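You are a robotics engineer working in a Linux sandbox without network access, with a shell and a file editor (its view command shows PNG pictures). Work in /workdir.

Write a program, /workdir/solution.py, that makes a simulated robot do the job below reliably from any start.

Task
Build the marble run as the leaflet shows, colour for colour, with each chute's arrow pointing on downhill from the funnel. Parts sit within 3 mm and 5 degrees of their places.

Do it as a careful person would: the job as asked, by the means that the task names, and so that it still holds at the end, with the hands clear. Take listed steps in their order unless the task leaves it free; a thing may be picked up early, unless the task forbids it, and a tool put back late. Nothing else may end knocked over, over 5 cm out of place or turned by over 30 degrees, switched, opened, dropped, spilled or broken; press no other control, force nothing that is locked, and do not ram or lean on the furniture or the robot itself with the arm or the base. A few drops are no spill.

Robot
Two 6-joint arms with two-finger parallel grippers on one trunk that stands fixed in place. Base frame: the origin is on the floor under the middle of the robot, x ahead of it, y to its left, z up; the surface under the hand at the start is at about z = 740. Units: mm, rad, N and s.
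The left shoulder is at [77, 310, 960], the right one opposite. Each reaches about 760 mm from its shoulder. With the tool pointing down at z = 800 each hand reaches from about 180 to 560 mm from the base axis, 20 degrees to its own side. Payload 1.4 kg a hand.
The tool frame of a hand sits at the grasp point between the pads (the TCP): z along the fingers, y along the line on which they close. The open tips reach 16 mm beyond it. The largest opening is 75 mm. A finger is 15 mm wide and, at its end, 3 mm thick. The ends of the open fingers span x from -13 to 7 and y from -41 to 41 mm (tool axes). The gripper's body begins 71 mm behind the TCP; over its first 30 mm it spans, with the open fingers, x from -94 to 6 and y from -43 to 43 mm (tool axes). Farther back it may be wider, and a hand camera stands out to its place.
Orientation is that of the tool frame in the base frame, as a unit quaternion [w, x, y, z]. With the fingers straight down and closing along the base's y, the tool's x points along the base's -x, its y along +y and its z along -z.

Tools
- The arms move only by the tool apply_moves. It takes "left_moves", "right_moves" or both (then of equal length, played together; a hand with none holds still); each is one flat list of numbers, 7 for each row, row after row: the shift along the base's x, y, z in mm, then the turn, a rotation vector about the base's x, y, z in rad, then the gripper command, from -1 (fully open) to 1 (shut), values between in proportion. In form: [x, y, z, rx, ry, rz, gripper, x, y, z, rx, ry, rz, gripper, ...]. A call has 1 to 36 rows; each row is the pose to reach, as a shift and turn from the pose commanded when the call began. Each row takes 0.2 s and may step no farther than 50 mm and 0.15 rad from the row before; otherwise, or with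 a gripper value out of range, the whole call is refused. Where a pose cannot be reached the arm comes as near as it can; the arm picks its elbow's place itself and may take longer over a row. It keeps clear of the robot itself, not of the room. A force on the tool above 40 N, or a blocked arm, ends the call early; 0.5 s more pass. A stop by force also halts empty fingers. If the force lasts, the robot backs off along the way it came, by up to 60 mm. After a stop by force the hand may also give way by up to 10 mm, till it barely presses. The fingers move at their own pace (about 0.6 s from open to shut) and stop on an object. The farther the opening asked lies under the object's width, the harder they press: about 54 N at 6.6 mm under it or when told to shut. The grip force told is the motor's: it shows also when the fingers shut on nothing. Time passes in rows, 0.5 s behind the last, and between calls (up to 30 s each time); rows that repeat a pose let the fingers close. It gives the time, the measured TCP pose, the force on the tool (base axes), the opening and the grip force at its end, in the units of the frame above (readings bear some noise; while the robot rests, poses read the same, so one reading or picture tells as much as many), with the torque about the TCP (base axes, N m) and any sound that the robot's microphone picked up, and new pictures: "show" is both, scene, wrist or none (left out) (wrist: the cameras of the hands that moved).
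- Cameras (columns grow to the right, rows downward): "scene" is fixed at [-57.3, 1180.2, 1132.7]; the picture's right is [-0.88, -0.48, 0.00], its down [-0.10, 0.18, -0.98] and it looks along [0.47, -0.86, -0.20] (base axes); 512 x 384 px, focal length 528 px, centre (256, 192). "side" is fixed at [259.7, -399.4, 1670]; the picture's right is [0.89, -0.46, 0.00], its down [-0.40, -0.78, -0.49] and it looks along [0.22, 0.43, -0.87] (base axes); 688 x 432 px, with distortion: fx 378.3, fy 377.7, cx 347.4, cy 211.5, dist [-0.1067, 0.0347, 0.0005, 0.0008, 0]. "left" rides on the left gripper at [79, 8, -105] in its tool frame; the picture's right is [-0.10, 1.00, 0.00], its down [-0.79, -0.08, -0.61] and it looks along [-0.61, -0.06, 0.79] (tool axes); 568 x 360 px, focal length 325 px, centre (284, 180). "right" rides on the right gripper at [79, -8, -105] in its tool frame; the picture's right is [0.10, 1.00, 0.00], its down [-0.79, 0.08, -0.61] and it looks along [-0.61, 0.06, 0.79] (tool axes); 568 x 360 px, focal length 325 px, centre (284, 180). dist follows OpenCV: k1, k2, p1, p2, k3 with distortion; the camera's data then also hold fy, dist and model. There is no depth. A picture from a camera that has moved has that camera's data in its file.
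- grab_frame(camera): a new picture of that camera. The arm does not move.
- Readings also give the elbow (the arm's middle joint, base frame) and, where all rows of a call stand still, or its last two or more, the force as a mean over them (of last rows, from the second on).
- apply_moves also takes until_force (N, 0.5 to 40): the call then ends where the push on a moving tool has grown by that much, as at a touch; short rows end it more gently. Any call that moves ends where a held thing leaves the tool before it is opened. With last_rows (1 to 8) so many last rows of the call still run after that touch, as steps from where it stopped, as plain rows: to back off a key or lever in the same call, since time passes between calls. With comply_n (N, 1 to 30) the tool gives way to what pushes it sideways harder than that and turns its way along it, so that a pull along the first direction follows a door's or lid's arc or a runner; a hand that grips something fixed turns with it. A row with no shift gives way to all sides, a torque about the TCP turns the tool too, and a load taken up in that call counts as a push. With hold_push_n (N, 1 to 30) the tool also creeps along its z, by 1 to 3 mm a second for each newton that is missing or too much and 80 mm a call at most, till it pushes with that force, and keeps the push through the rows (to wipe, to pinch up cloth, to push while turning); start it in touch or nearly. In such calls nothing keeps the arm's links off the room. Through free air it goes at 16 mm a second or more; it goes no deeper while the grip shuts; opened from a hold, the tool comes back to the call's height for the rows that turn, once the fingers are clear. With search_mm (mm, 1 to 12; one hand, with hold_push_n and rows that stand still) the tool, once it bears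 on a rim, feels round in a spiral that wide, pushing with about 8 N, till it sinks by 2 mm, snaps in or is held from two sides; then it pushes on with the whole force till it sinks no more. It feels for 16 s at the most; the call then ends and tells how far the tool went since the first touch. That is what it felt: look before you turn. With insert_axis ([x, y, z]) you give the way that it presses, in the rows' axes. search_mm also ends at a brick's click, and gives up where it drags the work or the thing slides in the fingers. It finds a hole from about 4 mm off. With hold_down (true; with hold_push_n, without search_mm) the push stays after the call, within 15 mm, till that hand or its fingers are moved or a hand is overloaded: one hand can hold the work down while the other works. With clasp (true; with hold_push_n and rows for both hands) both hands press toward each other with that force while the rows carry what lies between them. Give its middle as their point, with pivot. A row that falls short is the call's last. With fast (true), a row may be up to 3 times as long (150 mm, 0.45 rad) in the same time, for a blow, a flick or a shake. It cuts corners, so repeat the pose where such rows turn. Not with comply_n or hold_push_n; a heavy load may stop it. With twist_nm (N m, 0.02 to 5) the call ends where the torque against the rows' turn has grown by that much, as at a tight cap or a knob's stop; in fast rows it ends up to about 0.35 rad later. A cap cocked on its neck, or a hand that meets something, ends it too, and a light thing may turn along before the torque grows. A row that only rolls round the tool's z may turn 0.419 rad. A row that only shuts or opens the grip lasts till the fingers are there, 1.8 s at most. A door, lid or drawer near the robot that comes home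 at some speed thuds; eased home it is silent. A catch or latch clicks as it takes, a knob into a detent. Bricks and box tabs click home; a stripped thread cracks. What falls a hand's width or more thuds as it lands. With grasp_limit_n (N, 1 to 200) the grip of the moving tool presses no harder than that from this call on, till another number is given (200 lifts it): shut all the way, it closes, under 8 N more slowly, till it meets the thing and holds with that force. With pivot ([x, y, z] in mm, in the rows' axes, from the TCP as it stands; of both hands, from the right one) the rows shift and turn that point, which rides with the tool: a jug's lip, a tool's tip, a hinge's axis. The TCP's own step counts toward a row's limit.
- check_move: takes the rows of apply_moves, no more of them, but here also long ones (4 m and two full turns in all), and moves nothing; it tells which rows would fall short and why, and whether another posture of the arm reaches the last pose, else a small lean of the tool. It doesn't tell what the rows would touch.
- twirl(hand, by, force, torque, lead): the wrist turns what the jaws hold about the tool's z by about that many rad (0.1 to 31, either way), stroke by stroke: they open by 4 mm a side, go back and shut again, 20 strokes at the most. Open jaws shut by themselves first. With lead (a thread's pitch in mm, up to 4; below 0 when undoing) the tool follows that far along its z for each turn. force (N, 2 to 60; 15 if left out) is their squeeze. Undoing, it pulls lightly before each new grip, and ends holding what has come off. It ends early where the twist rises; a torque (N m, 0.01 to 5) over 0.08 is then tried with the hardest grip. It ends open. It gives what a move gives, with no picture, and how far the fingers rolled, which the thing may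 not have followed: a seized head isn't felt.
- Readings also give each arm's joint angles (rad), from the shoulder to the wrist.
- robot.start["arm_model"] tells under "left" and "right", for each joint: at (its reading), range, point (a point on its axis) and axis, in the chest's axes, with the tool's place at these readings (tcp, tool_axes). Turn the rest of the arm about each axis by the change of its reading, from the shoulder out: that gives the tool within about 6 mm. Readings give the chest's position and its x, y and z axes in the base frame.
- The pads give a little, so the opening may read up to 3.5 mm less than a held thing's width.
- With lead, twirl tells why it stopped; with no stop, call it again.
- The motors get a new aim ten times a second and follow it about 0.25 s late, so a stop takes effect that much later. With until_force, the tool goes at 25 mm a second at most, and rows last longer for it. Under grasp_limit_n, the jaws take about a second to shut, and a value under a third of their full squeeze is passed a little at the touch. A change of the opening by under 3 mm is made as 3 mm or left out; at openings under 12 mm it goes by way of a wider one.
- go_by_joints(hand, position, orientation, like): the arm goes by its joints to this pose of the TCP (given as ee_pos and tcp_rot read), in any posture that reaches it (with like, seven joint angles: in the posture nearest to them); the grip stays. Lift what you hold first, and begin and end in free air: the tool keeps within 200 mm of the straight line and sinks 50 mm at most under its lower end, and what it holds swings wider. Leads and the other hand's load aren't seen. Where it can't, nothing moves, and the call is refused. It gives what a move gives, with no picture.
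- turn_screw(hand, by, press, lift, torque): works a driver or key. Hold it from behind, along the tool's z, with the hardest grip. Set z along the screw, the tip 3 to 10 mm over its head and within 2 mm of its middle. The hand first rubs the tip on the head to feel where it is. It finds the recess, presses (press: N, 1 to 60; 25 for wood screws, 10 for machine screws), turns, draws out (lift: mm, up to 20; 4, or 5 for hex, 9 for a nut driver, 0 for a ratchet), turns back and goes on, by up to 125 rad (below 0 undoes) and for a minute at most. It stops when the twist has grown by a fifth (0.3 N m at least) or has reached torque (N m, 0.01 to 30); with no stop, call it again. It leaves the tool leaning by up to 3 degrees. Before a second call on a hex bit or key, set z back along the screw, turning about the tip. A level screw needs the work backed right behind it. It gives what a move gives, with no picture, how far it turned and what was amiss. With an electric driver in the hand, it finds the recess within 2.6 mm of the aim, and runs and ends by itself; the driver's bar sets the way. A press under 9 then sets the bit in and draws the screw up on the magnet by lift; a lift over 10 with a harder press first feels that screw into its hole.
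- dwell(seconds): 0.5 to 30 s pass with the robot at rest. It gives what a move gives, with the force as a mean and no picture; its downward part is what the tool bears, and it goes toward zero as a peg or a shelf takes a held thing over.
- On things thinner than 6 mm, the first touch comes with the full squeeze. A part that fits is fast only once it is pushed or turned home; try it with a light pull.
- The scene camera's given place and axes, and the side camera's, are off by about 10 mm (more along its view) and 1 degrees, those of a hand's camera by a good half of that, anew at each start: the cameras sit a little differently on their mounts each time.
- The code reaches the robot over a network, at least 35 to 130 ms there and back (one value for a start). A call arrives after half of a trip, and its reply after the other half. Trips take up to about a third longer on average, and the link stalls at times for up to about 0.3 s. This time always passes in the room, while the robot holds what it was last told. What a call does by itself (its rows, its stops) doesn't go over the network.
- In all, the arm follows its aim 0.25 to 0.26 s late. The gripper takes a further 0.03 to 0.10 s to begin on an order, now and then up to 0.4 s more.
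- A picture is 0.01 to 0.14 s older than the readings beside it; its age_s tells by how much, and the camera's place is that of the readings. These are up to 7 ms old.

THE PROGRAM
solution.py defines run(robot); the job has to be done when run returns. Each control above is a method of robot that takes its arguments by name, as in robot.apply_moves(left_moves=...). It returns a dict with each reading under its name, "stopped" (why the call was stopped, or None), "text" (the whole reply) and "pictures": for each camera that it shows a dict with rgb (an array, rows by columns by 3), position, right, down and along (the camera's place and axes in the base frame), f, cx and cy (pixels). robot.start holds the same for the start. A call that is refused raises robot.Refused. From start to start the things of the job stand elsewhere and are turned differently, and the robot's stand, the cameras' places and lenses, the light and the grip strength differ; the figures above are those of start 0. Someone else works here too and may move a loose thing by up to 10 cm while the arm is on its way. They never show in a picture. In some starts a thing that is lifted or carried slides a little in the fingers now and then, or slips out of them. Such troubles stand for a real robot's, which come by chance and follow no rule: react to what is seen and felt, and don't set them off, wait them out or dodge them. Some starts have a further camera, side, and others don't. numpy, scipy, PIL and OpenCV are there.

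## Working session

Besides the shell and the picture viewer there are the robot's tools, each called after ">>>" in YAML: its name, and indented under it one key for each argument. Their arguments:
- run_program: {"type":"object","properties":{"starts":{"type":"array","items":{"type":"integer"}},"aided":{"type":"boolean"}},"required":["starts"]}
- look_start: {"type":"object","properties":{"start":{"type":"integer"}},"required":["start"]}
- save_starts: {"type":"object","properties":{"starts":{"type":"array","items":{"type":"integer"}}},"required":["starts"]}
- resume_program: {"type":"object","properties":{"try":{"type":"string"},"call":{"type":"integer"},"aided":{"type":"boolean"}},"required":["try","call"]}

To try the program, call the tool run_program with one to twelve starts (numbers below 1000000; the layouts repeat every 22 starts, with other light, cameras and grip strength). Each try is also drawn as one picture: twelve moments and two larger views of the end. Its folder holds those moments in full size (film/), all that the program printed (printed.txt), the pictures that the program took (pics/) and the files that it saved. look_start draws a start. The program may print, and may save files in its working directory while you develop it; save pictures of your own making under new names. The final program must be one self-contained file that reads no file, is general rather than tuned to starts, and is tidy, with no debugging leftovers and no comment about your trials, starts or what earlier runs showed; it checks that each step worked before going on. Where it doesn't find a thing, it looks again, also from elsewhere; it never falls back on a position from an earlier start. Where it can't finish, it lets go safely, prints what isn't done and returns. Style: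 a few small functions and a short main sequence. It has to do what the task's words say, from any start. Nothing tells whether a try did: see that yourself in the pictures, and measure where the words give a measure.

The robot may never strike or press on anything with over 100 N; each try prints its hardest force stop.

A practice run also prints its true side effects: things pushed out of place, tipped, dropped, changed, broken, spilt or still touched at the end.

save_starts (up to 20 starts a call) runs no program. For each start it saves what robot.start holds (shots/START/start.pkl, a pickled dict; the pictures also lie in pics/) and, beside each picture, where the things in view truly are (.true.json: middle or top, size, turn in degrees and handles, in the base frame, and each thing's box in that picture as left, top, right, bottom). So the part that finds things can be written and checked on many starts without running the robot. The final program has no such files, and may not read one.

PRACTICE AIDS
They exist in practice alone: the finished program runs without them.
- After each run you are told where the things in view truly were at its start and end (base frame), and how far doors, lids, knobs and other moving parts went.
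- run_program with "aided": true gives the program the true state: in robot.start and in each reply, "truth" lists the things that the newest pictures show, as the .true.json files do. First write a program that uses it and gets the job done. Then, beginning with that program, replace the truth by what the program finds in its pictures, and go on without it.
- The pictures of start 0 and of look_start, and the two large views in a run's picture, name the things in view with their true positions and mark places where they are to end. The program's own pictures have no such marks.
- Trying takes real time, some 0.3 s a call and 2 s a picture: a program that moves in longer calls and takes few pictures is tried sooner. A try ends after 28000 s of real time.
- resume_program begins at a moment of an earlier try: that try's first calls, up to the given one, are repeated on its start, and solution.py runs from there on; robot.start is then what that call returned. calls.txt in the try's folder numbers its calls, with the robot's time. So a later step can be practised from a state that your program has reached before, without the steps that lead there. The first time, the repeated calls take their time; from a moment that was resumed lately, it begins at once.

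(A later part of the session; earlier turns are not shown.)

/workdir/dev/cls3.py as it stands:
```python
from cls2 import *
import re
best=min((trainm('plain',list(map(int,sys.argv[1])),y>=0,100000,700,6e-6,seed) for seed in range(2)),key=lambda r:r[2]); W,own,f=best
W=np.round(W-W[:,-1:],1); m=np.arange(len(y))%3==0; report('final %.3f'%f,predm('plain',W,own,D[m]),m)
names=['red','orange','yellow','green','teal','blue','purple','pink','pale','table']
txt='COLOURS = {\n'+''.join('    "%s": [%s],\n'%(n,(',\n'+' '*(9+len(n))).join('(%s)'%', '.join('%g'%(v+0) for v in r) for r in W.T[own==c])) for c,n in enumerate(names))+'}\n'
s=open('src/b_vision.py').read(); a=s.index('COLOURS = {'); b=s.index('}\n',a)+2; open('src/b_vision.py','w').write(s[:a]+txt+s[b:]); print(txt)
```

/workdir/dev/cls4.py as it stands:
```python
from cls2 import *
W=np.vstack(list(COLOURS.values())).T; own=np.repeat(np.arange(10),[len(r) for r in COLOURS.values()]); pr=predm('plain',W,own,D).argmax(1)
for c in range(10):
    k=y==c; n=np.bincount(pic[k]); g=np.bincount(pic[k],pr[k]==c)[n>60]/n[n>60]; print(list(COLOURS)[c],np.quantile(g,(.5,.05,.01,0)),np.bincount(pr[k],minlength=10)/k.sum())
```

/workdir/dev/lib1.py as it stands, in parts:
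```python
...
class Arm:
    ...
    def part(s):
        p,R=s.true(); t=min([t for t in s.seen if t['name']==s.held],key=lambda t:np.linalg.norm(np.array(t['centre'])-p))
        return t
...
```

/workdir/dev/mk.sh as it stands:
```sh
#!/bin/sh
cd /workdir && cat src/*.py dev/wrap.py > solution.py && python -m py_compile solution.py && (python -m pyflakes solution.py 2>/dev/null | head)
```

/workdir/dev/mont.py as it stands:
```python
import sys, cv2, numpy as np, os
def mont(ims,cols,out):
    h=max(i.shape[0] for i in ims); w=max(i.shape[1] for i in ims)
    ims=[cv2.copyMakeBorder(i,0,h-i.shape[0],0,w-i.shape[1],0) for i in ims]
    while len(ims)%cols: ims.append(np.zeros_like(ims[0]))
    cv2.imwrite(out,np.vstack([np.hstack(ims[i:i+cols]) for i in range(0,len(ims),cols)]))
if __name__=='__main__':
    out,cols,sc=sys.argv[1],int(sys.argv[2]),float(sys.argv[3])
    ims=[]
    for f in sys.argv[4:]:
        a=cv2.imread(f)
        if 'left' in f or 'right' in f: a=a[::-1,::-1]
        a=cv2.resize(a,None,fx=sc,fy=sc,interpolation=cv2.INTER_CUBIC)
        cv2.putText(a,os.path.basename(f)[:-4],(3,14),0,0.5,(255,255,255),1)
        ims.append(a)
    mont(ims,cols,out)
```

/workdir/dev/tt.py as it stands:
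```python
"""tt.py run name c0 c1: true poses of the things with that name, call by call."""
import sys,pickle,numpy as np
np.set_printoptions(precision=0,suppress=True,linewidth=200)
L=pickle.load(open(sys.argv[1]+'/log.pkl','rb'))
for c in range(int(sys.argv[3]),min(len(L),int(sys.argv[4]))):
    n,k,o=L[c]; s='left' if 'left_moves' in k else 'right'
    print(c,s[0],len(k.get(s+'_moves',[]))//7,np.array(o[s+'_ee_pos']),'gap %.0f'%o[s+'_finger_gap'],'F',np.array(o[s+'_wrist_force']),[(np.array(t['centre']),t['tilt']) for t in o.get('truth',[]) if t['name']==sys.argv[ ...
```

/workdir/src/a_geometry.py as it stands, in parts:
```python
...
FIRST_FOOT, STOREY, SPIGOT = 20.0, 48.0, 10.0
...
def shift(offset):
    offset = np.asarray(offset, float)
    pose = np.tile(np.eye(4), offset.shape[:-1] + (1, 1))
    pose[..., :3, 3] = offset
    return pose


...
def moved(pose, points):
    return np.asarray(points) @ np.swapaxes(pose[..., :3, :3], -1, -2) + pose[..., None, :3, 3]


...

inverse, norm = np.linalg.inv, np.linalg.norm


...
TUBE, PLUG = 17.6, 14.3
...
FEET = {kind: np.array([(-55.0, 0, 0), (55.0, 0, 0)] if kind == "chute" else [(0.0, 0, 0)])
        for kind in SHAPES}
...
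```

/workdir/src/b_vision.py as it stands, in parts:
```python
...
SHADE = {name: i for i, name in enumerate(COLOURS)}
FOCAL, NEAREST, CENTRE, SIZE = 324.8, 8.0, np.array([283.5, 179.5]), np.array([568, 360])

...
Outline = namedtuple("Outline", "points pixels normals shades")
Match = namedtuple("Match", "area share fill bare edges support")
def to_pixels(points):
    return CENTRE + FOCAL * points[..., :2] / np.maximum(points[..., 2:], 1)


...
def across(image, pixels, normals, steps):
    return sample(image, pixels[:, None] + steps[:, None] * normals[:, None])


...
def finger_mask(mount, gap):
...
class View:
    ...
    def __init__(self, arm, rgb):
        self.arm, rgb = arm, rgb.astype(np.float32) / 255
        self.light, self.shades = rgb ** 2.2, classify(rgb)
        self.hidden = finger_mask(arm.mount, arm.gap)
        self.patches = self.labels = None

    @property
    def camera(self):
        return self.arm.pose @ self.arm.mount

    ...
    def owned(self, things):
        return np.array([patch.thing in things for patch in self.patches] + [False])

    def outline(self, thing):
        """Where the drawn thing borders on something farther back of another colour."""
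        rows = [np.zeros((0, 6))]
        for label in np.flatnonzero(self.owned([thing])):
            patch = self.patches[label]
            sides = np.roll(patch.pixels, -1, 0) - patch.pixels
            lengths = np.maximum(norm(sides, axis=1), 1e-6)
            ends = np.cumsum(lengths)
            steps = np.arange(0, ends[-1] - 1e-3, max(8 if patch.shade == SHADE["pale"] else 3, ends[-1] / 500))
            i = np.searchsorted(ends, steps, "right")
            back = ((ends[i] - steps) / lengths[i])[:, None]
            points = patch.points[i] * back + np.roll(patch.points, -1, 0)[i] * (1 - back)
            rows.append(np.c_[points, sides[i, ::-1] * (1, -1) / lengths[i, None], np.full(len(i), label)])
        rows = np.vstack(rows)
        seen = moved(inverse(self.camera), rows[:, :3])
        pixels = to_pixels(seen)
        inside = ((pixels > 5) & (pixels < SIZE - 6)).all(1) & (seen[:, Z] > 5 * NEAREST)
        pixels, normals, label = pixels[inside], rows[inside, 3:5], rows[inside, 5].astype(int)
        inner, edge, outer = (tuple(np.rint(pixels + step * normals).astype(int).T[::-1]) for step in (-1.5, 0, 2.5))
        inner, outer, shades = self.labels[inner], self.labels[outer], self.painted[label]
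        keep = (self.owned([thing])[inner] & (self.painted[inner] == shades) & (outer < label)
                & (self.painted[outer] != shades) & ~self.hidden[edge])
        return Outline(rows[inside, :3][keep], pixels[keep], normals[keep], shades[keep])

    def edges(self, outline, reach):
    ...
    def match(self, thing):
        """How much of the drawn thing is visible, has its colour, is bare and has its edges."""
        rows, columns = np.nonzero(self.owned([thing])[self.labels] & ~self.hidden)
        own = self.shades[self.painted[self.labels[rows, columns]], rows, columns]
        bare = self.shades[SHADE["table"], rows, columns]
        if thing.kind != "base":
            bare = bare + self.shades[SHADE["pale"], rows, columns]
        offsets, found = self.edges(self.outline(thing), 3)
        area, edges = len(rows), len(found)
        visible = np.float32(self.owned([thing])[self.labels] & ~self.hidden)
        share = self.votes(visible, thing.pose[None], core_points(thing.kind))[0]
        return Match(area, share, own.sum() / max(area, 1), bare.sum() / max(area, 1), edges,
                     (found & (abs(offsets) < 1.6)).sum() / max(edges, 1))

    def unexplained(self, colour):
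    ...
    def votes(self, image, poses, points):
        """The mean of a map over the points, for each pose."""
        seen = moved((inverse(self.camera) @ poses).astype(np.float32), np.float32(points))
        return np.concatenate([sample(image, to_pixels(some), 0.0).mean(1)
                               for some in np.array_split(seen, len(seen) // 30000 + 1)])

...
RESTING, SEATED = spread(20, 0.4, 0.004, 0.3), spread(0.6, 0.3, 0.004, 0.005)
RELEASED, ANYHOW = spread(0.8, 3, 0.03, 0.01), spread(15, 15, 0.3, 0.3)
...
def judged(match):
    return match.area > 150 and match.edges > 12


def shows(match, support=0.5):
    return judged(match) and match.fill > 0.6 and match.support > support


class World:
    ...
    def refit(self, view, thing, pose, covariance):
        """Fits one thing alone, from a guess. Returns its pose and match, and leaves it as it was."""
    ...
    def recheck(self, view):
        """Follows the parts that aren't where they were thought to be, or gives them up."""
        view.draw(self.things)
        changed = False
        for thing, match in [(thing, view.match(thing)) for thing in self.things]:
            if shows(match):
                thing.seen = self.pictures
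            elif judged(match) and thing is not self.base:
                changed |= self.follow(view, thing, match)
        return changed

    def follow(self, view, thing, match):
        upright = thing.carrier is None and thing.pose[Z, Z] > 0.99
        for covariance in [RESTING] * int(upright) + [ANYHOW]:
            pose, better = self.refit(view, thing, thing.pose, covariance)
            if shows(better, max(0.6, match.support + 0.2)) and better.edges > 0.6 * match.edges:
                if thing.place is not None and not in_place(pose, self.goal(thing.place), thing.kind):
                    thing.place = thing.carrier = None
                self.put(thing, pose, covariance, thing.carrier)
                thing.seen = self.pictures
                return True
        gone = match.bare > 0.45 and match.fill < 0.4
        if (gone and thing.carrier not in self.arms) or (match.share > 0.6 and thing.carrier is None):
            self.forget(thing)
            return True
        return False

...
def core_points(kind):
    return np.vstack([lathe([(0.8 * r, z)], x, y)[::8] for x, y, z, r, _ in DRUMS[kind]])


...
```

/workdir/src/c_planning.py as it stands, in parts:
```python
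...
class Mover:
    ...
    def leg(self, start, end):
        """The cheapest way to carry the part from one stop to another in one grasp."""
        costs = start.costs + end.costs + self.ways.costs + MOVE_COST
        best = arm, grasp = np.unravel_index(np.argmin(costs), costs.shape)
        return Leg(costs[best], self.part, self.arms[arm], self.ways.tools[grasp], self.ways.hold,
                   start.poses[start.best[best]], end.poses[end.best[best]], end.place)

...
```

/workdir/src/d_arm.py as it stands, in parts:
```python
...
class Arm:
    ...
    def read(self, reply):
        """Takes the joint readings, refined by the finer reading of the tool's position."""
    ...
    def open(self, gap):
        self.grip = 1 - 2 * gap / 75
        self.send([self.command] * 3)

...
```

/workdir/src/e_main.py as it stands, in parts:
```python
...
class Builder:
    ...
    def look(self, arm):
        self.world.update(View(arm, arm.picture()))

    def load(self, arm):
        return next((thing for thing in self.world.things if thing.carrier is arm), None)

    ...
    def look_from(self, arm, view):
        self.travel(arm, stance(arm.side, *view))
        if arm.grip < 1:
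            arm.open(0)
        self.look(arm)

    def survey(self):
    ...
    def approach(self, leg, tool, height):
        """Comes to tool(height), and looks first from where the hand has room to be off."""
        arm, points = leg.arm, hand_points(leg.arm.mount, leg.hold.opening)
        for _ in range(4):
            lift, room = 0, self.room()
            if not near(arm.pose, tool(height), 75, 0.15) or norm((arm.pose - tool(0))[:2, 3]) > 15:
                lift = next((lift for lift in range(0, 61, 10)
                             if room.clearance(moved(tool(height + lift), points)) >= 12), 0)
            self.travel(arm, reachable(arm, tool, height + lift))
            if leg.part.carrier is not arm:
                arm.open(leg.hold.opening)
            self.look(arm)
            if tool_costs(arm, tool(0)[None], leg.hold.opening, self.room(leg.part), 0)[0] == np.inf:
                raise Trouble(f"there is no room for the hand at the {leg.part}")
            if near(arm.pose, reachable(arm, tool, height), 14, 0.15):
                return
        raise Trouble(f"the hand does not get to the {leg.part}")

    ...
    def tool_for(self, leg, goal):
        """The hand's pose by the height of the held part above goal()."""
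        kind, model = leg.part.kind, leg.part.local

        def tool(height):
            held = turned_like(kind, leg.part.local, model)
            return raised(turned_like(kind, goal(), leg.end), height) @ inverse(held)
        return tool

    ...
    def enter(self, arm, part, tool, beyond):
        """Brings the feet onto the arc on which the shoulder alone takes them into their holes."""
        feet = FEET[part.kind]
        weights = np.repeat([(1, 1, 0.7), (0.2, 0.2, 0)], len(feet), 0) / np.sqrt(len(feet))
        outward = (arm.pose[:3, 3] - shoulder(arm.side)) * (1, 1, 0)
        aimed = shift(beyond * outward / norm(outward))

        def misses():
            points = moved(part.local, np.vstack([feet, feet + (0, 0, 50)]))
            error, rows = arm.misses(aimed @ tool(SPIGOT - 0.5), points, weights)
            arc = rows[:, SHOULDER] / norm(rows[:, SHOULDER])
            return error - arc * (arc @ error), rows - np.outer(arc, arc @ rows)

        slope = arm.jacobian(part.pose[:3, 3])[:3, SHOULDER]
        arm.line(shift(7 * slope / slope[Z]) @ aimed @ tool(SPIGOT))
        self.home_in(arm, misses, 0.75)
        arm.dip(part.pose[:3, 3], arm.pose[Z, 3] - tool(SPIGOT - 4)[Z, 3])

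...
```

View /workdir/tmp/m.png

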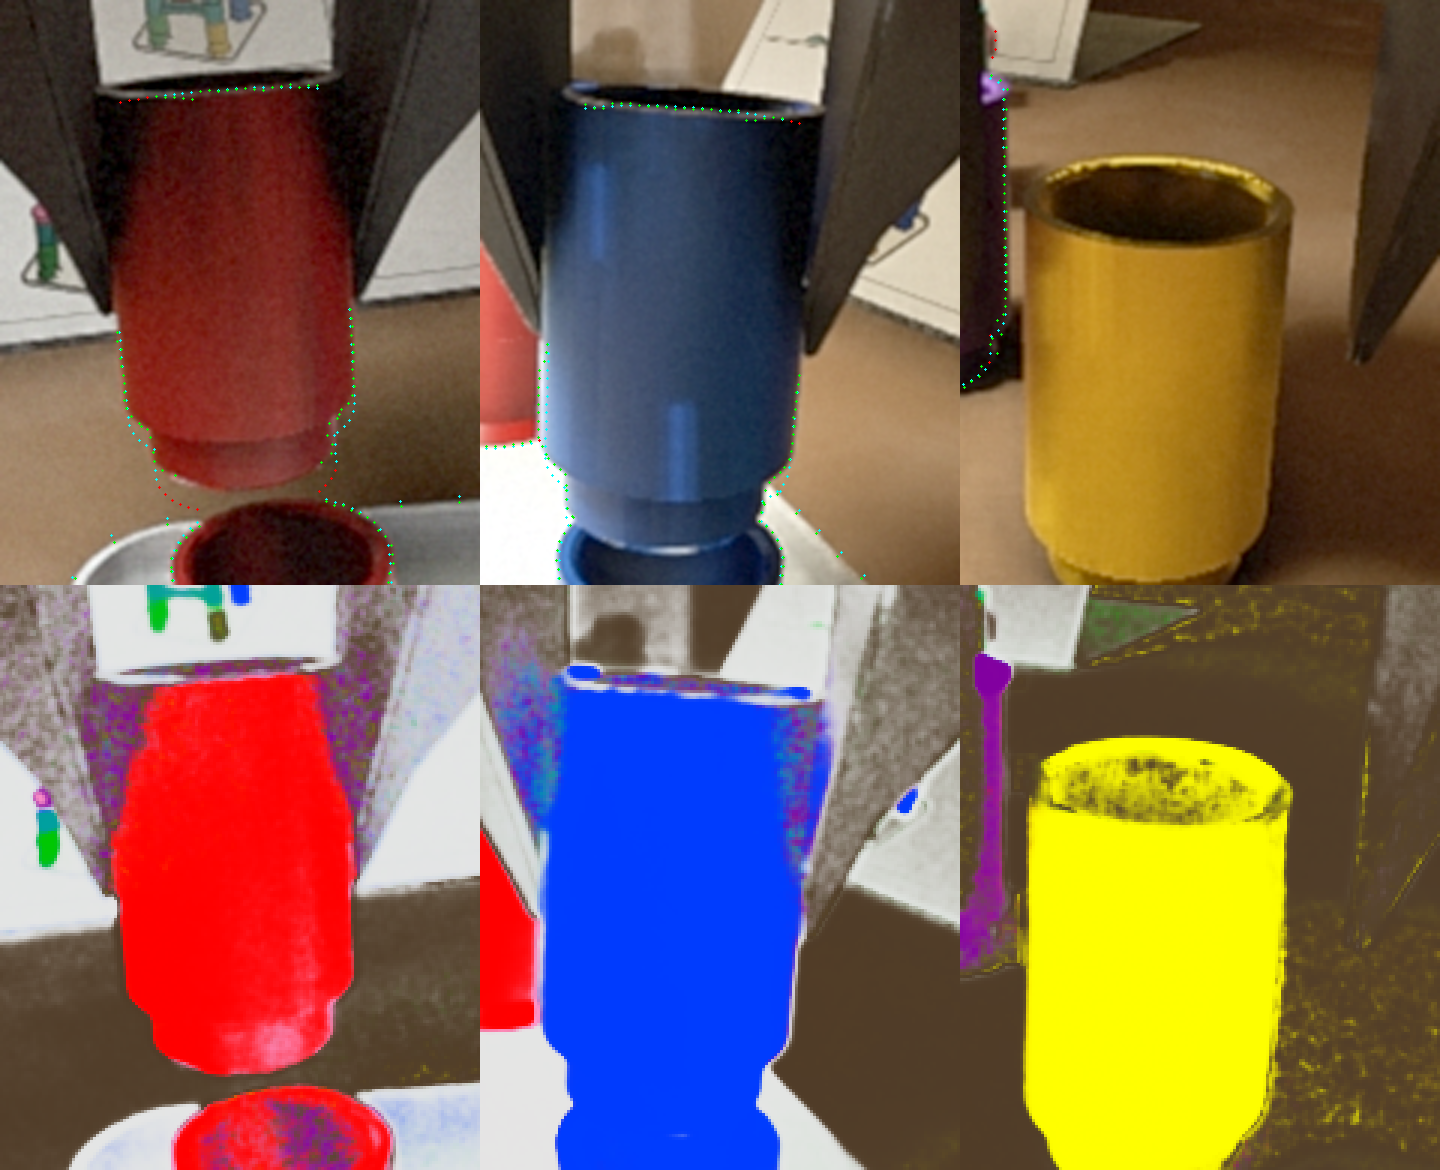

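```bash
cd /workdir; python - <<'EOF'
import re
s=open('src/b_vision.py').read()
def rep(a,b):
    global s
    assert s.count(a)==1,a
    s=s.replace(a,b)
rep('''        self.hidden = finger_mask(arm.mount, arm.gap)
''','''        self.hidden = finger_mask(arm.mount, arm.gap)
        self.dark = np.float32((cv2.blur(rgb, (3, 3)).max(2) < DARK) & ~self.hidden)
''')
rep('''FOCAL, NEAREST, CENTRE''','''DARK = 0.13
FOCAL, NEAREST, CENTRE''')
rep('''        return Outline(rows[inside, :3][keep], pixels[keep], normals[keep], shades[keep])
''','''        outline = Outline(rows[inside, :3][keep], pixels[keep], normals[keep], shades[keep])
        if thing.kind in ("column", "chute"):
            for top in moved(thing.pose, FEET[thing.kind] + (0, 0, STOREY + SPIGOT)):
                self.leave_out_opening(outline, top, thing.pose[:3, Z])
        return outline

    def leave_out_opening(self, outline, top, axis):
        """Moves the outline to the near rim of a tube whose opening is seen flat and dark."""
        offsets, sight = outline.points - top, unit(top - self.camera[:3, 3])
        rim = (offsets @ axis > -0.1) & (norm(offsets, axis=1) < TUBE + 1)
        if rim.any() and -0.3 < sight @ axis < 0:
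            away = unit(sight - (sight @ axis) * axis)
            points = outline.points[rim] - 2 * np.outer(np.maximum(offsets[rim] @ away, 0), away)
            pixels = to_pixels(moved(inverse(self.camera), points))
            opening = across(self.dark, pixels, outline.pixels[rim] - pixels, np.linspace(0, 2, 9))
            if opening.mean() > 0.15:
                outline.points[rim], outline.pixels[rim] = points, pixels
''')
rep('''        rows, columns = np.nonzero(self.owned([thing])[self.labels] & ~self.hidden)
        own =''','''        visible = self.owned([thing])[self.labels] & ~self.hidden
        rows, columns = np.nonzero(visible & (self.dark < 1))
        own =''')
rep('''        offsets, found = self.edges(self.outline(thing), 3)
        area, edges = len(rows), len(found)
        visible = np.float32(self.owned([thing])[self.labels] & ~self.hidden)
        share = self.votes(visible, thing.pose[None], core_points(thing.kind))[0]
        return Match(area, share, own.sum() / max(area, 1), bare.sum() / max(area, 1), edges,
                     (found & (abs(offsets) < 1.6)).sum() / max(edges, 1))
''','''        outline = self.outline(thing)
        offsets, found = self.edges(outline, 4)
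        found &= abs(offsets) < 1.2 + 0.5 * FOCAL / norm(outline.points - self.camera[:3, 3], axis=1)
        area, edges = len(rows), len(found)
        share = self.votes(np.float32(visible), thing.pose[None], core_points(thing.kind))[0]
        return Match(area, share, own.sum() / max(area, 1), bare.sum() / max(area, 1), edges,
                     found.sum() / max(edges, 1))
''')
rep('''        upright = thing.carrier is None and thing.pose[Z, Z] > 0.99
        for covariance in [RESTING] * int(upright) + [ANYHOW]:
            pose, better = self.refit(view, thing, thing.pose, covariance)
            if shows(better, max(0.6, match.support + 0.2)) and better.edges > 0.6 * match.edges:
''','''        standing = thing.carrier is None and thing.pose[Z, Z] > 0.99
        for covariance in [RESTING] * int(standing) + [ANYHOW] * int(match.share > 0.4 and match.edges > 40):
            pose, better = self.refit(view, thing, thing.pose, covariance)
            if shows(better, max(0.65, match.support + 0.3)) and better.edges > 0.6 * match.edges:
''')
rep('''        gone = match.bare > 0.45 and match.fill < 0.4
        if (gone and thing.carrier not in self.arms) or (match.share > 0.6 and thing.carrier is None):
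''','''        gone = match.bare > 0.45 and match.fill < 0.3 and match.share > 0.15
        wrong = match.share > 0.6 and match.fill < 0.8 and match.support < 0.3
        if (gone and thing.carrier not in self.arms) or (wrong and thing.carrier is None):
''')
rep('''    return judged(match) and match.fill > 0.6 and match.support > support
''','''    return judged(match) and match.fill > 0.6 and match.support > support
''')
rep('''            if shows(match):
                thing.seen''','''            if shows(match, 0.4 if match.fill > 0.85 else 0.5):
                thing.seen''')
open('src/b_vision.py','w').write(s)
s=open('src/a_geometry.py').read()
rep('''inverse, norm = np.linalg.inv, np.linalg.norm
''','''def unit(vector):
    return vector / norm(vector)


inverse, norm = np.linalg.inv, np.linalg.norm
''')
open('src/a_geometry.py','w').write(s)
s=open('src/e_main.py').read()
rep("kind, model = leg.part.kind, leg.part.local","kind, model = leg.part.kind, inverse(leg.grasp)")
rep('''        for _ in range(4):
            lift, room = 0, self.room()''','''        if leg.part.carrier is not arm:
            arm.open(leg.hold.opening)
        for _ in range(4):
            lift, room = 0, self.room()''')
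rep('''            if leg.part.carrier is not arm:
                arm.open(leg.hold.opening)
            self.look(arm)
            if tool_costs''','''            self.look(arm)
            if tool_costs''')
rep("shift(beyond * outward / norm(outward))","shift(beyond * unit(outward))")
open('src/e_main.py','w').write(s)
EOF
export OPENBLAS_NUM_THREADS=1; (python dev/vr.py runs/020_start0 > tmp/a.txt 2>&1 &  python dev/vr.py runs/020_start1 > tmp/b.txt 2>&1; python dev/px.py; wait); cut -c1-150 tmp/a.txt tmp/b.txt; cat dev/cls2.py
```

```text
(1621746, 12) 430
== runs/020_start0
82 r held teal chute err [ 0.7 -4.2 -3. ] tilt 2/1
138 r FALSE -pink turret(726,-289,773 tilt129)
looks 143 bad 2 held mean [ 0.  -0.7 -0.5  0. ] sd [1.8 1.  0.7 0.7] support [72.7 82.3 88.9] things 15 seated 10
== runs/020_start1
40 r held yellow column err [ 1.5  2.2 -2.8] tilt 10/11
41 r held yellow column err [ 1.7  2.  -3.3] tilt 11/12
42 r held yellow column err [ 2.5  2.8 -3.5] tilt 10/11
43 r held yellow column err [ 1.6  2.3 -4. ] tilt 9/9
44 r held yellow column err [ 2.   2.5 -3.4] tilt 10/10
47 r askew yellow column(479,-59,737 tilt5)
looks 55 bad 6 held mean [ 0.5  0.8 -1.4 -0.3] sd [1.  1.  1.3 0.7] support [73.4 77.7 90.1] things 15 seated 2
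from cls import *
def trainm(name,counts,mask,N=60000,it=400,r=1e-5,seed=0):
    rng=np.random.default_rng(seed); ww=w*mask; i=rng.choice(len(y),N,p=ww/ww.sum()); F=feats(name,D[i],True); own=np.repeat(np.arange(10),counts); Y=ALLOW[y[i]][:,own].astype(np.float32)
    mu=F.mean(0); A=np.linalg.inv(np.linalg.cholesky(np.cov(F.T))).T; Fw=np.c_[(F-mu)@A,np.ones(N)].astype(np.float32); k=Fw.shape[1]
    def loss(p):
        z=Fw@p.astype(np.float32).reshape(k,-1); z-=z.max(1,keepdims=True); q=np.exp(np.maximum(z,-40)); q/=q.sum(1,keepdims=True); py=(q*Y).sum(1,keepdims=True)
        return float(-np.log(py+.01).mean(dtype=float)+r*(p**2).sum()),(Fw.T@((q*py-q*Y)/(py+.01)/N)).ravel()+2*r*p
    Z=np.zeros((N,len(own)))
    for c in range(10):
        m=np.flatnonzero(y[i]==c); b=np.argsort(np.argsort(F[m,:3].sum(1)+rng.normal(0,.3,len(m))))*counts[c]//len(m); Z[m,np.flatnonzero(own==c)[b]]=1
    M=Z.T@Fw[:,:-1]/Z.sum(0)[:,None]; W0=2*np.c_[M,-(M**2).sum(1)/2].T
    s=minimize(loss,W0.ravel(),jac=True,method='L-BFGS-B',options=dict(maxiter=it)); T=np.zeros((k,k)); T[:-1,:-1]=A; T[-1,:-1]=-mu@A; T[-1,-1]=1
    return T@s.x.reshape(k,-1),own,s.fun
def predm(name,W,own,d):
    z=np.c_[feats(name,d),np.ones(len(d))]@W; q=np.exp(z-z.max(1,keepdims=True)); return q@np.eye(10)[own]
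if __name__=='__main__':
    test=(cam//2)%2==1
    for a in sys.argv[1:]:
        name,H=a.split(':'); W,own,f=trainm(name,list(map(int,H)),~test); report('%s %.3f'%(a,f),predm(name,W,own,D[test]),test)
```

```bash
cd /workdir; export OPENBLAS_NUM_THREADS=2; python dev/cls3.py 1221111224 | head -3; python dev/cls4.py | cut -c1-120; sh dev/mk.sh
```

```text
final 0.094    0.96/0.87/0.68 0.97/0.90/0.86 0.94/0.77/0.65 0.93/0.81/0.68 0.99/0.96/0.94 0.99/0.96/0.93 0.99/0.94/0.92 0.97/0.82/0.66 1.00/1.00/0.99 1.00/0.99/0.98 0.98/0.93/0.92
COLOURS = {
    "red": [(7, -7.8, -11.3, 31.9, -55.3, 56.1, -33.2)],
red [0.977 0.878 0.68  0.62 ] [0.961 0.002 0.    0.    0.    0.    0.002 0.026 0.003 0.006]
orange [0.98  0.91  0.884 0.787] [0.004 0.968 0.002 0.    0.    0.    0.    0.    0.003 0.023]
yellow [0.967 0.766 0.638 0.543] [0.    0.    0.938 0.    0.    0.    0.    0.    0.018 0.044]
green [0.94  0.813 0.702 0.568] [0.    0.    0.001 0.931 0.005 0.    0.    0.    0.063 0.001]
teal [0.997 0.963 0.947 0.943] [0.    0.    0.    0.005 0.991 0.    0.    0.    0.002 0.002]
blue [1.    0.967 0.926 0.89 ] [0.    0.    0.    0.    0.    0.992 0.003 0.    0.004 0.   ]
purple [0.993 0.95  0.924 0.907] [0.    0.    0.    0.    0.    0.002 0.985 0.001 0.009 0.003]
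pink [0.997 0.829 0.636 0.443] [0.024 0.    0.    0.    0.    0.    0.003 0.965 0.007 0.001]
pale [0.99  0.796 0.618 0.417] [0.    0.    0.    0.    0.    0.    0.    0.    0.957 0.042]
table [1.    0.966 0.697 0.535] [0.    0.    0.001 0.    0.    0.    0.    0.    0.008 0.99 ]
```

>>> run_program:
  starts: [1,2,3,4]
  aided: true

```text
start 1: the program ran to its end; ended at 773 s after 416 calls; force stops 0; side effects: none; picture: runs/021_start1/film.png
truly, at the start (base frame, mm): marble run base middle [603.0, 48.0, 755.0], turned -114.0 degrees; red column middle [425.0, 99.0, 769.0], turned -64.0 degrees; red column middle [737.0, -120.0, 769.0], turned -89.0 degrees; red column middle [486.0, 360.0, 769.0], turned -85.0 degrees; blue column middle [421.0, -101.0, 769.0], turned -92.0 degrees; blue column middle [465.0, 286.0, 769.0], turned -95.0 degrees; yellow column middle [489.0, -332.0, 769.0], turned -76.0 degrees; green column middle [521.0, 218.0, 769.0], turned -110.0 degrees; orange chute middle [609.0, 301.0, 769.0], turned -85.0 degrees; purple chute middle [533.0, -220.0, 769.0], turned 93.0 degrees; teal chute middle [628.0, -184.0, 769.0], turned -95.0 degrees; yellow funnel middle [730.0, 249.0, 768.0], turned -73.0 degrees; pink turret middle [456.0, -238.0, 768.0], turned -73.0 degrees; pink turret middle [541.0, 281.0, 768.0], turned -86.0 degrees; pink turret middle [733.0, -198.0, 768.0], turned -93.0 degrees
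truly, at the end (base frame, mm): marble run base middle [603.0, 48.0, 755.0], turned -114.0 degrees; red column middle [675.0, 76.0, 789.0], turned -47.0 degrees; red column middle [675.0, 76.0, 885.0], turned -68.0 degrees; red column middle [675.0, 76.0, 837.0], turned -112.0 degrees; blue column middle [632.0, -25.0, 789.0], turned -96.0 degrees; blue column middle [631.0, -25.0, 837.0], turned -117.0 degrees; yellow column middle [531.0, 19.0, 789.0], turned -39.0 degrees; green column middle [575.0, 120.0, 789.0], turned -127.0 degrees; orange chute middle [653.0, 26.0, 933.0], turned -113.0 degrees; purple chute middle [581.0, -3.0, 885.0], turned 156.0 degrees; teal chute middle [553.0, 70.0, 837.0], turned 67.0 degrees; yellow funnel middle [675.0, 76.0, 980.0], turned -100.0 degrees; pink turret middle [531.0, 20.0, 932.0], turned -56.0 degrees; pink turret middle [574.0, 121.0, 884.0], turned -99.0 degrees; pink turret middle [631.0, -24.0, 980.0], turned -75.0 degrees
Trying again: the red column is not where it was
Trying again: there is no room for the hand at the yellow funnel
calls 416 robot time 773.3 real 508 cpu 64

start 2: the program ran to its end; ended at 905 s after 553 calls; force stops 0; side effects: none; picture: runs/021_start2/film.png
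truly, at the start (base frame, mm): marble run base middle [609.0, 53.0, 755.0], turned -110.0 degrees; red column middle [435.0, 122.0, 769.0], turned -104.0 degrees; red column middle [689.0, -108.0, 769.0], turned -60.0 degrees; red column middle [450.0, 395.0, 769.0], turned -114.0 degrees; blue column middle [435.0, -33.0, 769.0], turned -84.0 degrees; blue column middle [467.0, 295.0, 769.0], turned -60.0 degrees; yellow column middle [456.0, -271.0, 769.0], turned -71.0 degrees; green column middle [495.0, 223.0, 769.0], turned -94.0 degrees; orange chute middle [603.0, 276.0, 769.0], turned -96.0 degrees; purple chute middle [517.0, -174.0, 769.0], turned 90.0 degrees; teal chute middle [581.0, -213.0, 769.0], turned -86.0 degrees; yellow funnel middle [694.0, 280.0, 768.0], turned -102.0 degrees; pink turret middle [414.0, -136.0, 768.0], turned -96.0 degrees; pink turret middle [417.0, 204.0, 768.0], turned -78.0 degrees; pink turret middle [747.0, -218.0, 768.0], turned -120.0 degrees
truly, at the end (base frame, mm): marble run base middle [609.0, 54.0, 755.0], turned -110.0 degrees; red column middle [679.0, 87.0, 885.0], turned -105.0 degrees; red column middle [680.0, 87.0, 789.0], turned 0.0 degrees; red column middle [680.0, 87.0, 837.0], turned -150.0 degrees; blue column middle [642.0, -17.0, 837.0], turned -94.0 degrees; blue column middle [642.0, -17.0, 789.0], turned -90.0 degrees; yellow column middle [539.0, 21.0, 789.0], turned -42.0 degrees; green column middle [577.0, 124.0, 789.0], turned -110.0 degrees; orange chute middle [661.0, 35.0, 933.0], turned -110.0 degrees; purple chute middle [591.0, 3.0, 885.0], turned 159.0 degrees; teal chute middle [557.0, 74.0, 837.0], turned 70.0 degrees; yellow funnel middle [680.0, 86.0, 980.0], turned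 -112.0 degrees; pink turret middle [539.0, 23.0, 932.0], turned -85.0 degrees; pink turret middle [577.0, 126.0, 884.0], turned -88.0 degrees; pink turret middle [643.0, -16.0, 980.0], turned -99.0 degrees
Trying again: the teal chute does not go down
Trying again: the hand does not get to the yellow column
calls 553 robot time 905.0 real 601 cpu 70

start 3: the program ran to its end; ended at 872 s after 397 calls; force stops 0; side effects: mr chute3 on the floor; picture: runs/021_start3/film.png
truly, at the start (base frame, mm): marble run base middle [571.0, 51.0, 755.0], turned -91.0 degrees; red column middle [484.0, 225.0, 769.0], turned -100.0 degrees; red column middle [723.0, 21.0, 769.0], turned -65.0 degrees; red column middle [539.0, 400.0, 769.0], turned -111.0 degrees; blue column middle [499.0, -85.0, 769.0], turned -78.0 degrees; blue column middle [476.0, 289.0, 769.0], turned -106.0 degrees; yellow column middle [515.0, -310.0, 769.0], turned -68.0 degrees; green column middle [544.0, 223.0, 769.0], turned -101.0 degrees; orange chute middle [612.0, 307.0, 769.0], turned -99.0 degrees; purple chute middle [534.0, -196.0, 769.0], turned 84.0 degrees; teal chute middle [600.0, -210.0, 769.0], turned -87.0 degrees; yellow funnel middle [723.0, 270.0, 768.0], turned -76.0 degrees; pink turret middle [406.0, -162.0, 768.0], turned -94.0 degrees; pink turret middle [540.0, 290.0, 768.0], turned -90.0 degrees; pink turret middle [701.0, -218.0, 768.0], turned -92.0 degrees
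truly, at the end (base frame, mm): marble run base middle [570.0, 52.0, 755.0], turned -91.0 degrees; red column middle [484.0, 225.0, 769.0], turned -100.0 degrees; red column middle [626.0, 106.0, 789.0], turned -55.0 degrees; red column middle [625.0, 107.0, 837.0], turned -143.0 degrees; blue column middle [624.0, -4.0, 789.0], turned -67.0 degrees; blue column middle [624.0, -4.0, 837.0], turned -132.0 degrees; yellow column middle [514.0, -3.0, 789.0], turned -67.0 degrees; green column middle [516.0, 107.0, 789.0], turned -107.0 degrees; orange chute middle [612.0, 307.0, 769.0], turned -99.0 degrees; purple chute middle [534.0, -196.0, 769.0], turned 84.0 degrees; teal chute middle [139.0, -173.0, 60.0], turned 99.0 degrees; yellow funnel middle [723.0, 270.0, 768.0], turned -76.0 degrees; pink turret middle [406.0, -162.0, 768.0], turned -94.0 degrees; pink turret middle [540.0, 290.0, 768.0], turned -90.0 degrees; pink turret middle [701.0, -218.0, 768.0], turned -92.0 degrees
Trying again: stopped in row 9 (right hand): the held thing left the tool; the commanded pose is now the measured one
Trying again: no part can be brought to its place
Trying again: no part can be brought to its place
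Trying again: no part can be brought to its place
Trying again: no part can be brought to its place
Trying again: no part can be brought to its place
Trying again: no part can be brought to its place
Traceback (most recent call last):
  File "solution.py", line 1819, in run
    try: _run(r)
         ~~~~^^^
  File "solution.py", line 1721, in run
    builder.build()
    ~~~~~~~~~~~~~^^
  File "solution.py", line 1705, in build
    self.free_hands()
    ~~~~~~~~~~~~~~~^^
  File "solution.py", line 1813, in free_hands
    if b.troubles > int(globals().get('MAXT', 6)): raise SystemError('too many troubles')
                                                   ^^^^^^^^^^^^^^^^^^^^^^^^^^^^^^^^^^^^^^
SystemError: too many troubles

calls 397 robot time 871.9 real 466 cpu 77

start 4: the program ran to its end; ended at 925 s after 562 calls; force stops 0; side effects: none; picture: runs/021_start4/film.png
truly, at the start (base frame, mm): marble run base middle [569.0, 44.0, 755.0], turned -79.0 degrees; red column middle [452.0, 227.0, 769.0], turned -123.0 degrees; red column middle [602.0, -103.0, 769.0], turned -88.0 degrees; red column middle [494.0, 396.0, 769.0], turned -77.0 degrees; blue column middle [462.0, -115.0, 769.0], turned -82.0 degrees; blue column middle [413.0, 320.0, 769.0], turned -89.0 degrees; yellow column middle [478.0, -271.0, 769.0], turned -68.0 degrees; green column middle [550.0, 204.0, 769.0], turned -82.0 degrees; orange chute middle [605.0, 328.0, 769.0], turned -87.0 degrees; purple chute middle [539.0, -180.0, 769.0], turned 88.0 degrees; teal chute middle [618.0, -225.0, 769.0], turned -92.0 degrees; yellow funnel middle [685.0, 271.0, 768.0], turned -96.0 degrees; pink turret middle [465.0, -183.0, 768.0], turned -73.0 degrees; pink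 turret middle [535.0, 320.0, 768.0], turned -66.0 degrees; pink turret middle [724.0, -227.0, 768.0], turned -60.0 degrees
truly, at the end (base frame, mm): marble run base middle [566.0, 42.0, 755.0], turned -80.0 degrees; red column middle [610.0, 104.0, 885.0], turned -131.0 degrees; red column middle [610.0, 105.0, 837.0], turned -49.0 degrees; red column middle [611.0, 105.0, 789.0], turned -108.0 degrees; blue column middle [629.0, -3.0, 789.0], turned -96.0 degrees; blue column middle [629.0, -3.0, 837.0], turned -116.0 degrees; yellow column middle [520.0, -21.0, 789.0], turned -41.0 degrees; green column middle [502.0, 87.0, 789.0], turned -98.0 degrees; orange chute middle [618.0, 50.0, 933.0], turned -80.0 degrees; purple chute middle [574.0, -12.0, 885.0], turned -171.0 degrees; teal chute middle [511.0, 34.0, 837.0], turned 100.0 degrees; yellow funnel middle [609.0, 104.0, 980.0], turned -112.0 degrees; pink turret middle [519.0, -21.0, 932.0], turned -56.0 degrees; pink turret middle [501.0, 88.0, 884.0], turned -94.0 degrees; pink turret middle [628.0, -4.0, 980.0], turned -40.0 degrees
Trying again: the blue column does not go down
calls 562 robot time 924.8 real 657 cpu 74
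```

```bash
cd /workdir; awk '/PLAN.*teal/{f=1} f' runs/021_start3/ev.txt | cut -c1-230 | head -42; python dev/tt.py runs/021_start3 "teal chute" 205 240 | sed 's/array//g' | cut -c1-150
```

```text
PLAN t268 call 148 teal chute(598,-212,739) right cost 11 pitch 36 z 43 to [ 450. -450.  740.] None margins 0.42 0.76
    move 24 rows [-316.4  327.1  111.7] err [0.9 0.4 0.7] bend 1.44
    move 22 rows [ 293.7  169.7 -169.9] err [-0.5  1.1  1.8] bend 0.89
  look 55 (call 152) r 0.1s corr [1.6 1.8 1.9] 0.1deg
    move 8 rows [ -0.3  -2.1 -50.7] err [1.  0.3 1.3] bend 0.95
  look 56 (call 154) r 0.1s corr [ 0.1  2.1 -0.1] 0.3deg
    move 2 rows [-0.3 -1.8  0.3] err [-0.1  1.   0.1] bend 0.96
    move 2 rows [ 0.2 -1.2 -0.8] err [ 0.   1.2 -0.4] bend 0.96
  look 57 (call 157) r 0.2s corr [-0.2 -0.1 -0.5] 0.1deg
   homed 1.1 [-0.1 -1.1  0.1]
    move 3 rows [ 0.  0. 18.] err [-1.8  1.5 -2.4] bend 0.95
  look 58 (call 160) r 0.1s corr [ 0.  -1.5 -0.4] 0.1deg held s0.97 chg 2.1mm 2.2deg viserr [ 0.3  1.  -0.5]
   picked gap 35.0
    move 33 rows [-102.6 -216.9    7.5] err [-1.3 -1.1 -0.7] bend 1.38
  look 59 (call 162) r 0.2s corr [-0.5  2.8  0.2] 0.5deg ?pink turret a949 v1.00 f0.68 s0.51 held s0.88 chg 0.7mm 0.6deg viserr [-1.7  0.3 -0.4]
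    move 5 rows [  1.7  -1.9 -22.4] err [-1.   0.   0.2] bend 1.39
  look 60 (call 164) r 0.7s corr [ 0.1 -0.   0.2] 0.0deg -purple chute(533,-195,739) held s0.78 chg 1.3mm 0.5deg viserr [-0.1  1.2 -0.3]
  look 61 (call 166) r 0.6s corr [ 0.5 -1.1  0.5] 0.1deg ?pink turret a238 v0.17 f0.51 s0.47
    move 6 rows [ 0.   0.  38.3] err [ 0.6  0.3 -0.6] bend 1.35
   CARRIED teal chute(448,-451,739) staged 
    move 22 rows [-31.2 304.3 190.5] err [-0.9  1.1 -1.4] bend 0.75
  look 62 (call 170) r 0.3s corr [0.9 0.3 2.6] 0.4deg ?pink turret a839 v0.69 f0.70 s0.50
    move 13 rows [-156.5  149.4   10.4] err [ 0.4 -0.4 -1.2] bend 0.85
  look 63 (call 172) r 0.4s corr [ 0.4  2.  -0.5] 0.3deg
    move 10 rows [117.2 -31.1 -14.9] err [ 0.8 -0.2  1. ] bend 0.47
  look 64 (call 174) r 0.4s corr [-0.4  0.9  0. ] 0.3deg
    move 17 rows [ -72.5 -246.4   19.3] err [ 5.3 -0.3 -1.2] bend 1.14
  look 65 (call 176) r 0.4s corr [2.2 0.6 1.7] 0.4deg +purple chute(532,-195,739)
PLAN t333 call 176 teal chute(448,-452,739) right cost 10 pitch 27 z 43 to [517.5  53.4 808.2] (('yellow', 'green'), 1) margins 0.82 0.50
    move 19 rows [  40.  -120.6 -198.9] err [-0.5  0.3 -0.1] bend 1.82
  look 66 (call 179) r 0.1s corr [ 0.4  0.1 -2.8] 0.5deg
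    move 7 rows [  0.3  -0.2 -44. ] err [1.  0.5 0.4] bend 1.85
  look 67 (call 181) r 0.1s corr [-1.3 -1.7 -0.6] 0.4deg
   homed 1.4 [ 0.5  1.3 -0.5]
    move 3 rows [-0.  0. 18.] err [-0.8  0.7 -1.3] bend 1.84
  look 68 (call 184) r 0.1s corr [0. 0. 0.] 0.0deg held s0.64 chg 3.7mm 1.6deg viserr [-5.8 -1.9  4.4]
   picked gap 34.4
   ! call 185 stopped in row 9 (right hand): the held thing left the tool; the commanded pose is now the measured one ['heard: thud', 'stopped in row 9 (right hand): the held thing left the tool; the commanded pose is now the meas
TROUBLE stopped in row 9 (right hand): the held thing left the tool; the commanded pose is now the measured one
    move 19 rows [ 61.6 238.7  83. ] err [ 0.6  0.4 -0.3] bend 0.74
  look 69 (call 188) r 0.2s corr [ 0.3 -2.4  2.7] 0.5deg ?pink turret a669 v0.46 f0.64 s0.37
    move 13 rows [-158.4  152.3   14.1] err [-0.4 -1.9 -1.5] bend 0.86
205 l 11 [ 301.  442. 1000.] gap 0 F [ 2. -0.  2.] 
206 r 12 [ 437. -412.  993.] gap 0 F [-9.  2. -4.] 
207 r 1 [ 437. -412.  993.] gap 0 F [-6.  2. -3.] [(([ 139., -173.,   60.]), 19)]
208 r 13 [ 410. -202.  977.] gap 0 F [ 2. -0.  1.] 
209 r 1 [ 410. -202.  977.] gap 0 F [4. 0. 1.] [(([ 139., -173.,   60.]), 19)]
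210 r 22 [ 532. -231.  976.] gap 0 F [ 4. -0.  2.] 
211 r 1 [ 532. -231.  975.] gap 0 F [6. 0. 4.] [(([ 139., -173.,   60.]), 19)]
212 r 26 [ 414.  -75. 1044.] gap 0 F [ 2.  1. -1.] 
213 r 1 [ 414.  -75. 1044.] gap 0 F [4. 2. 1.] [(([ 139., -173.,   60.]), 19)]
214 r 20 [ 318. -431.  995.] gap 0 F [ 0.  1. -2.] 
215 l 10 [420. 417. 998.] gap 0 F [-5. -1. -2.] 
216 l 1 [420. 417. 998.] gap 0 F [-6. -0. -4.] [(([ 139., -173.,   60.]), 19)]
217 l 14 [374. 194. 982.] gap 0 F [-4.  2. -1.] 
218 l 1 [374. 194. 982.] gap 0 F [0. 1. 1.] [(([ 139., -173.,   60.]), 19)]
219 l 10 [505. 229. 982.] gap 0 F [-4. -1. -1.] 
220 l 1 [505. 229. 982.] gap 0 F [-5. -0. -1.] [(([ 139., -173.,   60.]), 19)]
221 l 13 [ 410.   53. 1054.] gap 0 F [ 5. -3.  3.] 
222 l 1 [ 410.   53. 1054.] gap 0 F [ 4. -3.  3.] [(([ 139., -173.,   60.]), 19)]
223 l 10 [ 464.  170. 1012.] gap 0 F [ 1. -0.  3.] 
224 l 1 [ 464.  170. 1012.] gap 0 F [ 1. -1.  2.] [(([ 139., -173.,   60.]), 19)]
225 l 14 [ 281.   28. 1028.] gap 0 F [ 5. -4.  1.] 
226 l 1 [ 281.   28. 1028.] gap 0 F [ 2. -1.  0.] [(([ 139., -173.,   60.]), 19)]
227 l 9 [ 394.   60. 1010.] gap 0 F [-11.   7.  -7.] 
228 l 1 [ 394.   60. 1010.] gap 0 F [-6.  4. -4.] [(([ 139., -173.,   60.]), 19)]
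229 l 16 [ 355.  303. 1031.] gap 0 F [ 5. -0.  4.] 
230 l 1 [ 355.  303. 1031.] gap 0 F [ 5. -0.  2.] [(([ 139., -173.,   60.]), 19)]
231 l 11 [302. 444. 999.] gap 0 F [4. 2. 2.] 
232 r 17 [ 462. -180. 1005.] gap 0 F [-6. -2. -3.] 
233 r 1 [ 462. -180. 1005.] gap 0 F [-6. -2. -3.] [(([ 139., -173.,   60.]), 19)]
234 r 13 [ 306.  -43. 1020.] gap 0 F [7. 6. 3.] 
235 r 1 [ 306.  -43. 1020.] gap 0 F [4. 2. 0.] [(([ 139., -173.,   60.]), 19)]
236 r 10 [ 421.  -67. 1005.] gap 0 F [1. 2. 1.] 
237 r 1 [ 421.  -67. 1005.] gap 0 F [-5. -3. -1.] [(([ 139., -173.,   60.]), 19)]
238 r 16 [ 361. -304. 1023.] gap 0 F [ 6. -0.  2.] 
239 r 1 [ 360. -304. 1023.] gap 0 F [5. 1. 2.] [(([ 139., -173.,   60.]), 19)]
```

```bash
cd /workdir; R=runs/021_start3; python dev/tt.py $R "teal chute" 183 189 | sed 's/array//g' | cut -c1-150; python dev/mont.py tmp/m.png 3 0.8 $R/v058.jpg $R/v060.jpg $R/v066.jpg $R/v067.jpg $R/v068.jpg $R/v069.jpg; python - <<'EOF'
import pickle,sys,glob,numpy as np
for f in sorted(glob.glob('src/*.py')): exec(open(f).read())
np.set_printoptions(precision=2,suppress=True,linewidth=200)
L=pickle.load(open('runs/021_start3/log.pkl','rb'))
print(L[185][2]['text'][-700:]); m=np.reshape(L[185][1]['right_moves'],(-1,7)); print(m[:14]); print(len(m))
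EOF
```

```text
183 r 3 [ 403. -421.  792.] gap 34 F [-0. -0. -4.] 
184 r 1 [ 403. -421.  792.] gap 34 F [ 1. -1. -4.] [(([ 449., -460.,  785.]), 1)]
185 r 34 [ 406. -414.  920.] gap 0 F [ 0.  0. -0.] 
186 r 0 [ 406. -414.  920.] gap 0 F [-0.  1. -1.] 
187 r 19 [ 463. -183. 1005.] gap 0 F [5. 2. 4.] 
188 r 1 [ 463. -183. 1004.] gap 0 F [-1. -1. -0.] [(([ 139., -173.,   60.]), 19)]
sp_force: 0.1
left_joint angles: [-0.529, 0.03, 0.0, 1.693, 1.251, 1.573, -0.012]
left_elbow: [84.0, 314.0, 1224.1]
right_ee_pos: [405.9, -413.9, 919.6]
right_tcp_rot: [0.176, 0.466, 0.859, -0.118]
right_wrist_force: [0.2, 0.3, -0.1]
right_ft_torque: [0.0, 0.03, -0.01]
right_finger_gap: 0.0
right_grasp_force: 36.5
right_joint angles: [-0.251, 0.229, 0.0, 1.81, 0.806, 1.883, 0.695]
right_elbow: [137.0, -320.0, 1216.9]
right joints allow a turn about the tool's z of: [1.396, -2.793]
chest position: [-0.2, 0.1, 960.0]
chest axes: [[1.0, 0.0, 0.0], [0.0, 1.0, 0.0], [0.0, 0.0, 1.0]]
heard: thud
stopped in row 9 (right hand): the held thing left the tool; the commanded pose is now the measured one
[[ -0.99   0.69   5.13   0.     0.     0.     1.  ]
 [ -1.32   0.78  14.35   0.     0.     0.     1.  ]
 [ -1.79   0.91  27.89   0.     0.     0.     1.  ]
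 [ -2.42   1.09  45.25   0.     0.     0.     1.  ]
 [ -3.14   1.28  64.39   0.     0.     0.     1.  ]
 [ -3.82   1.47  83.39   0.     0.     0.     1.  ]
 [ -4.52   1.67 102.15   0.     0.     0.     1.  ]
 [ -5.23   1.86 120.59   0.     0.     0.     1.  ]
 [ -0.68  13.56 120.25   0.02   0.04   0.07   1.  ]
 [  8.38  30.45 120.48   0.03   0.05   0.18   1.  ]
 [ 16.71  47.78 120.71   0.04   0.06   0.29   1.  ]
 [ 24.28  65.53 120.91   0.05   0.07   0.4    1.  ]
 [ 31.09  83.67 121.09   0.06   0.08   0.52   1.  ]
 [ 37.14 102.2  121.24   0.07   0.09   0.63   1.  ]]
34
```

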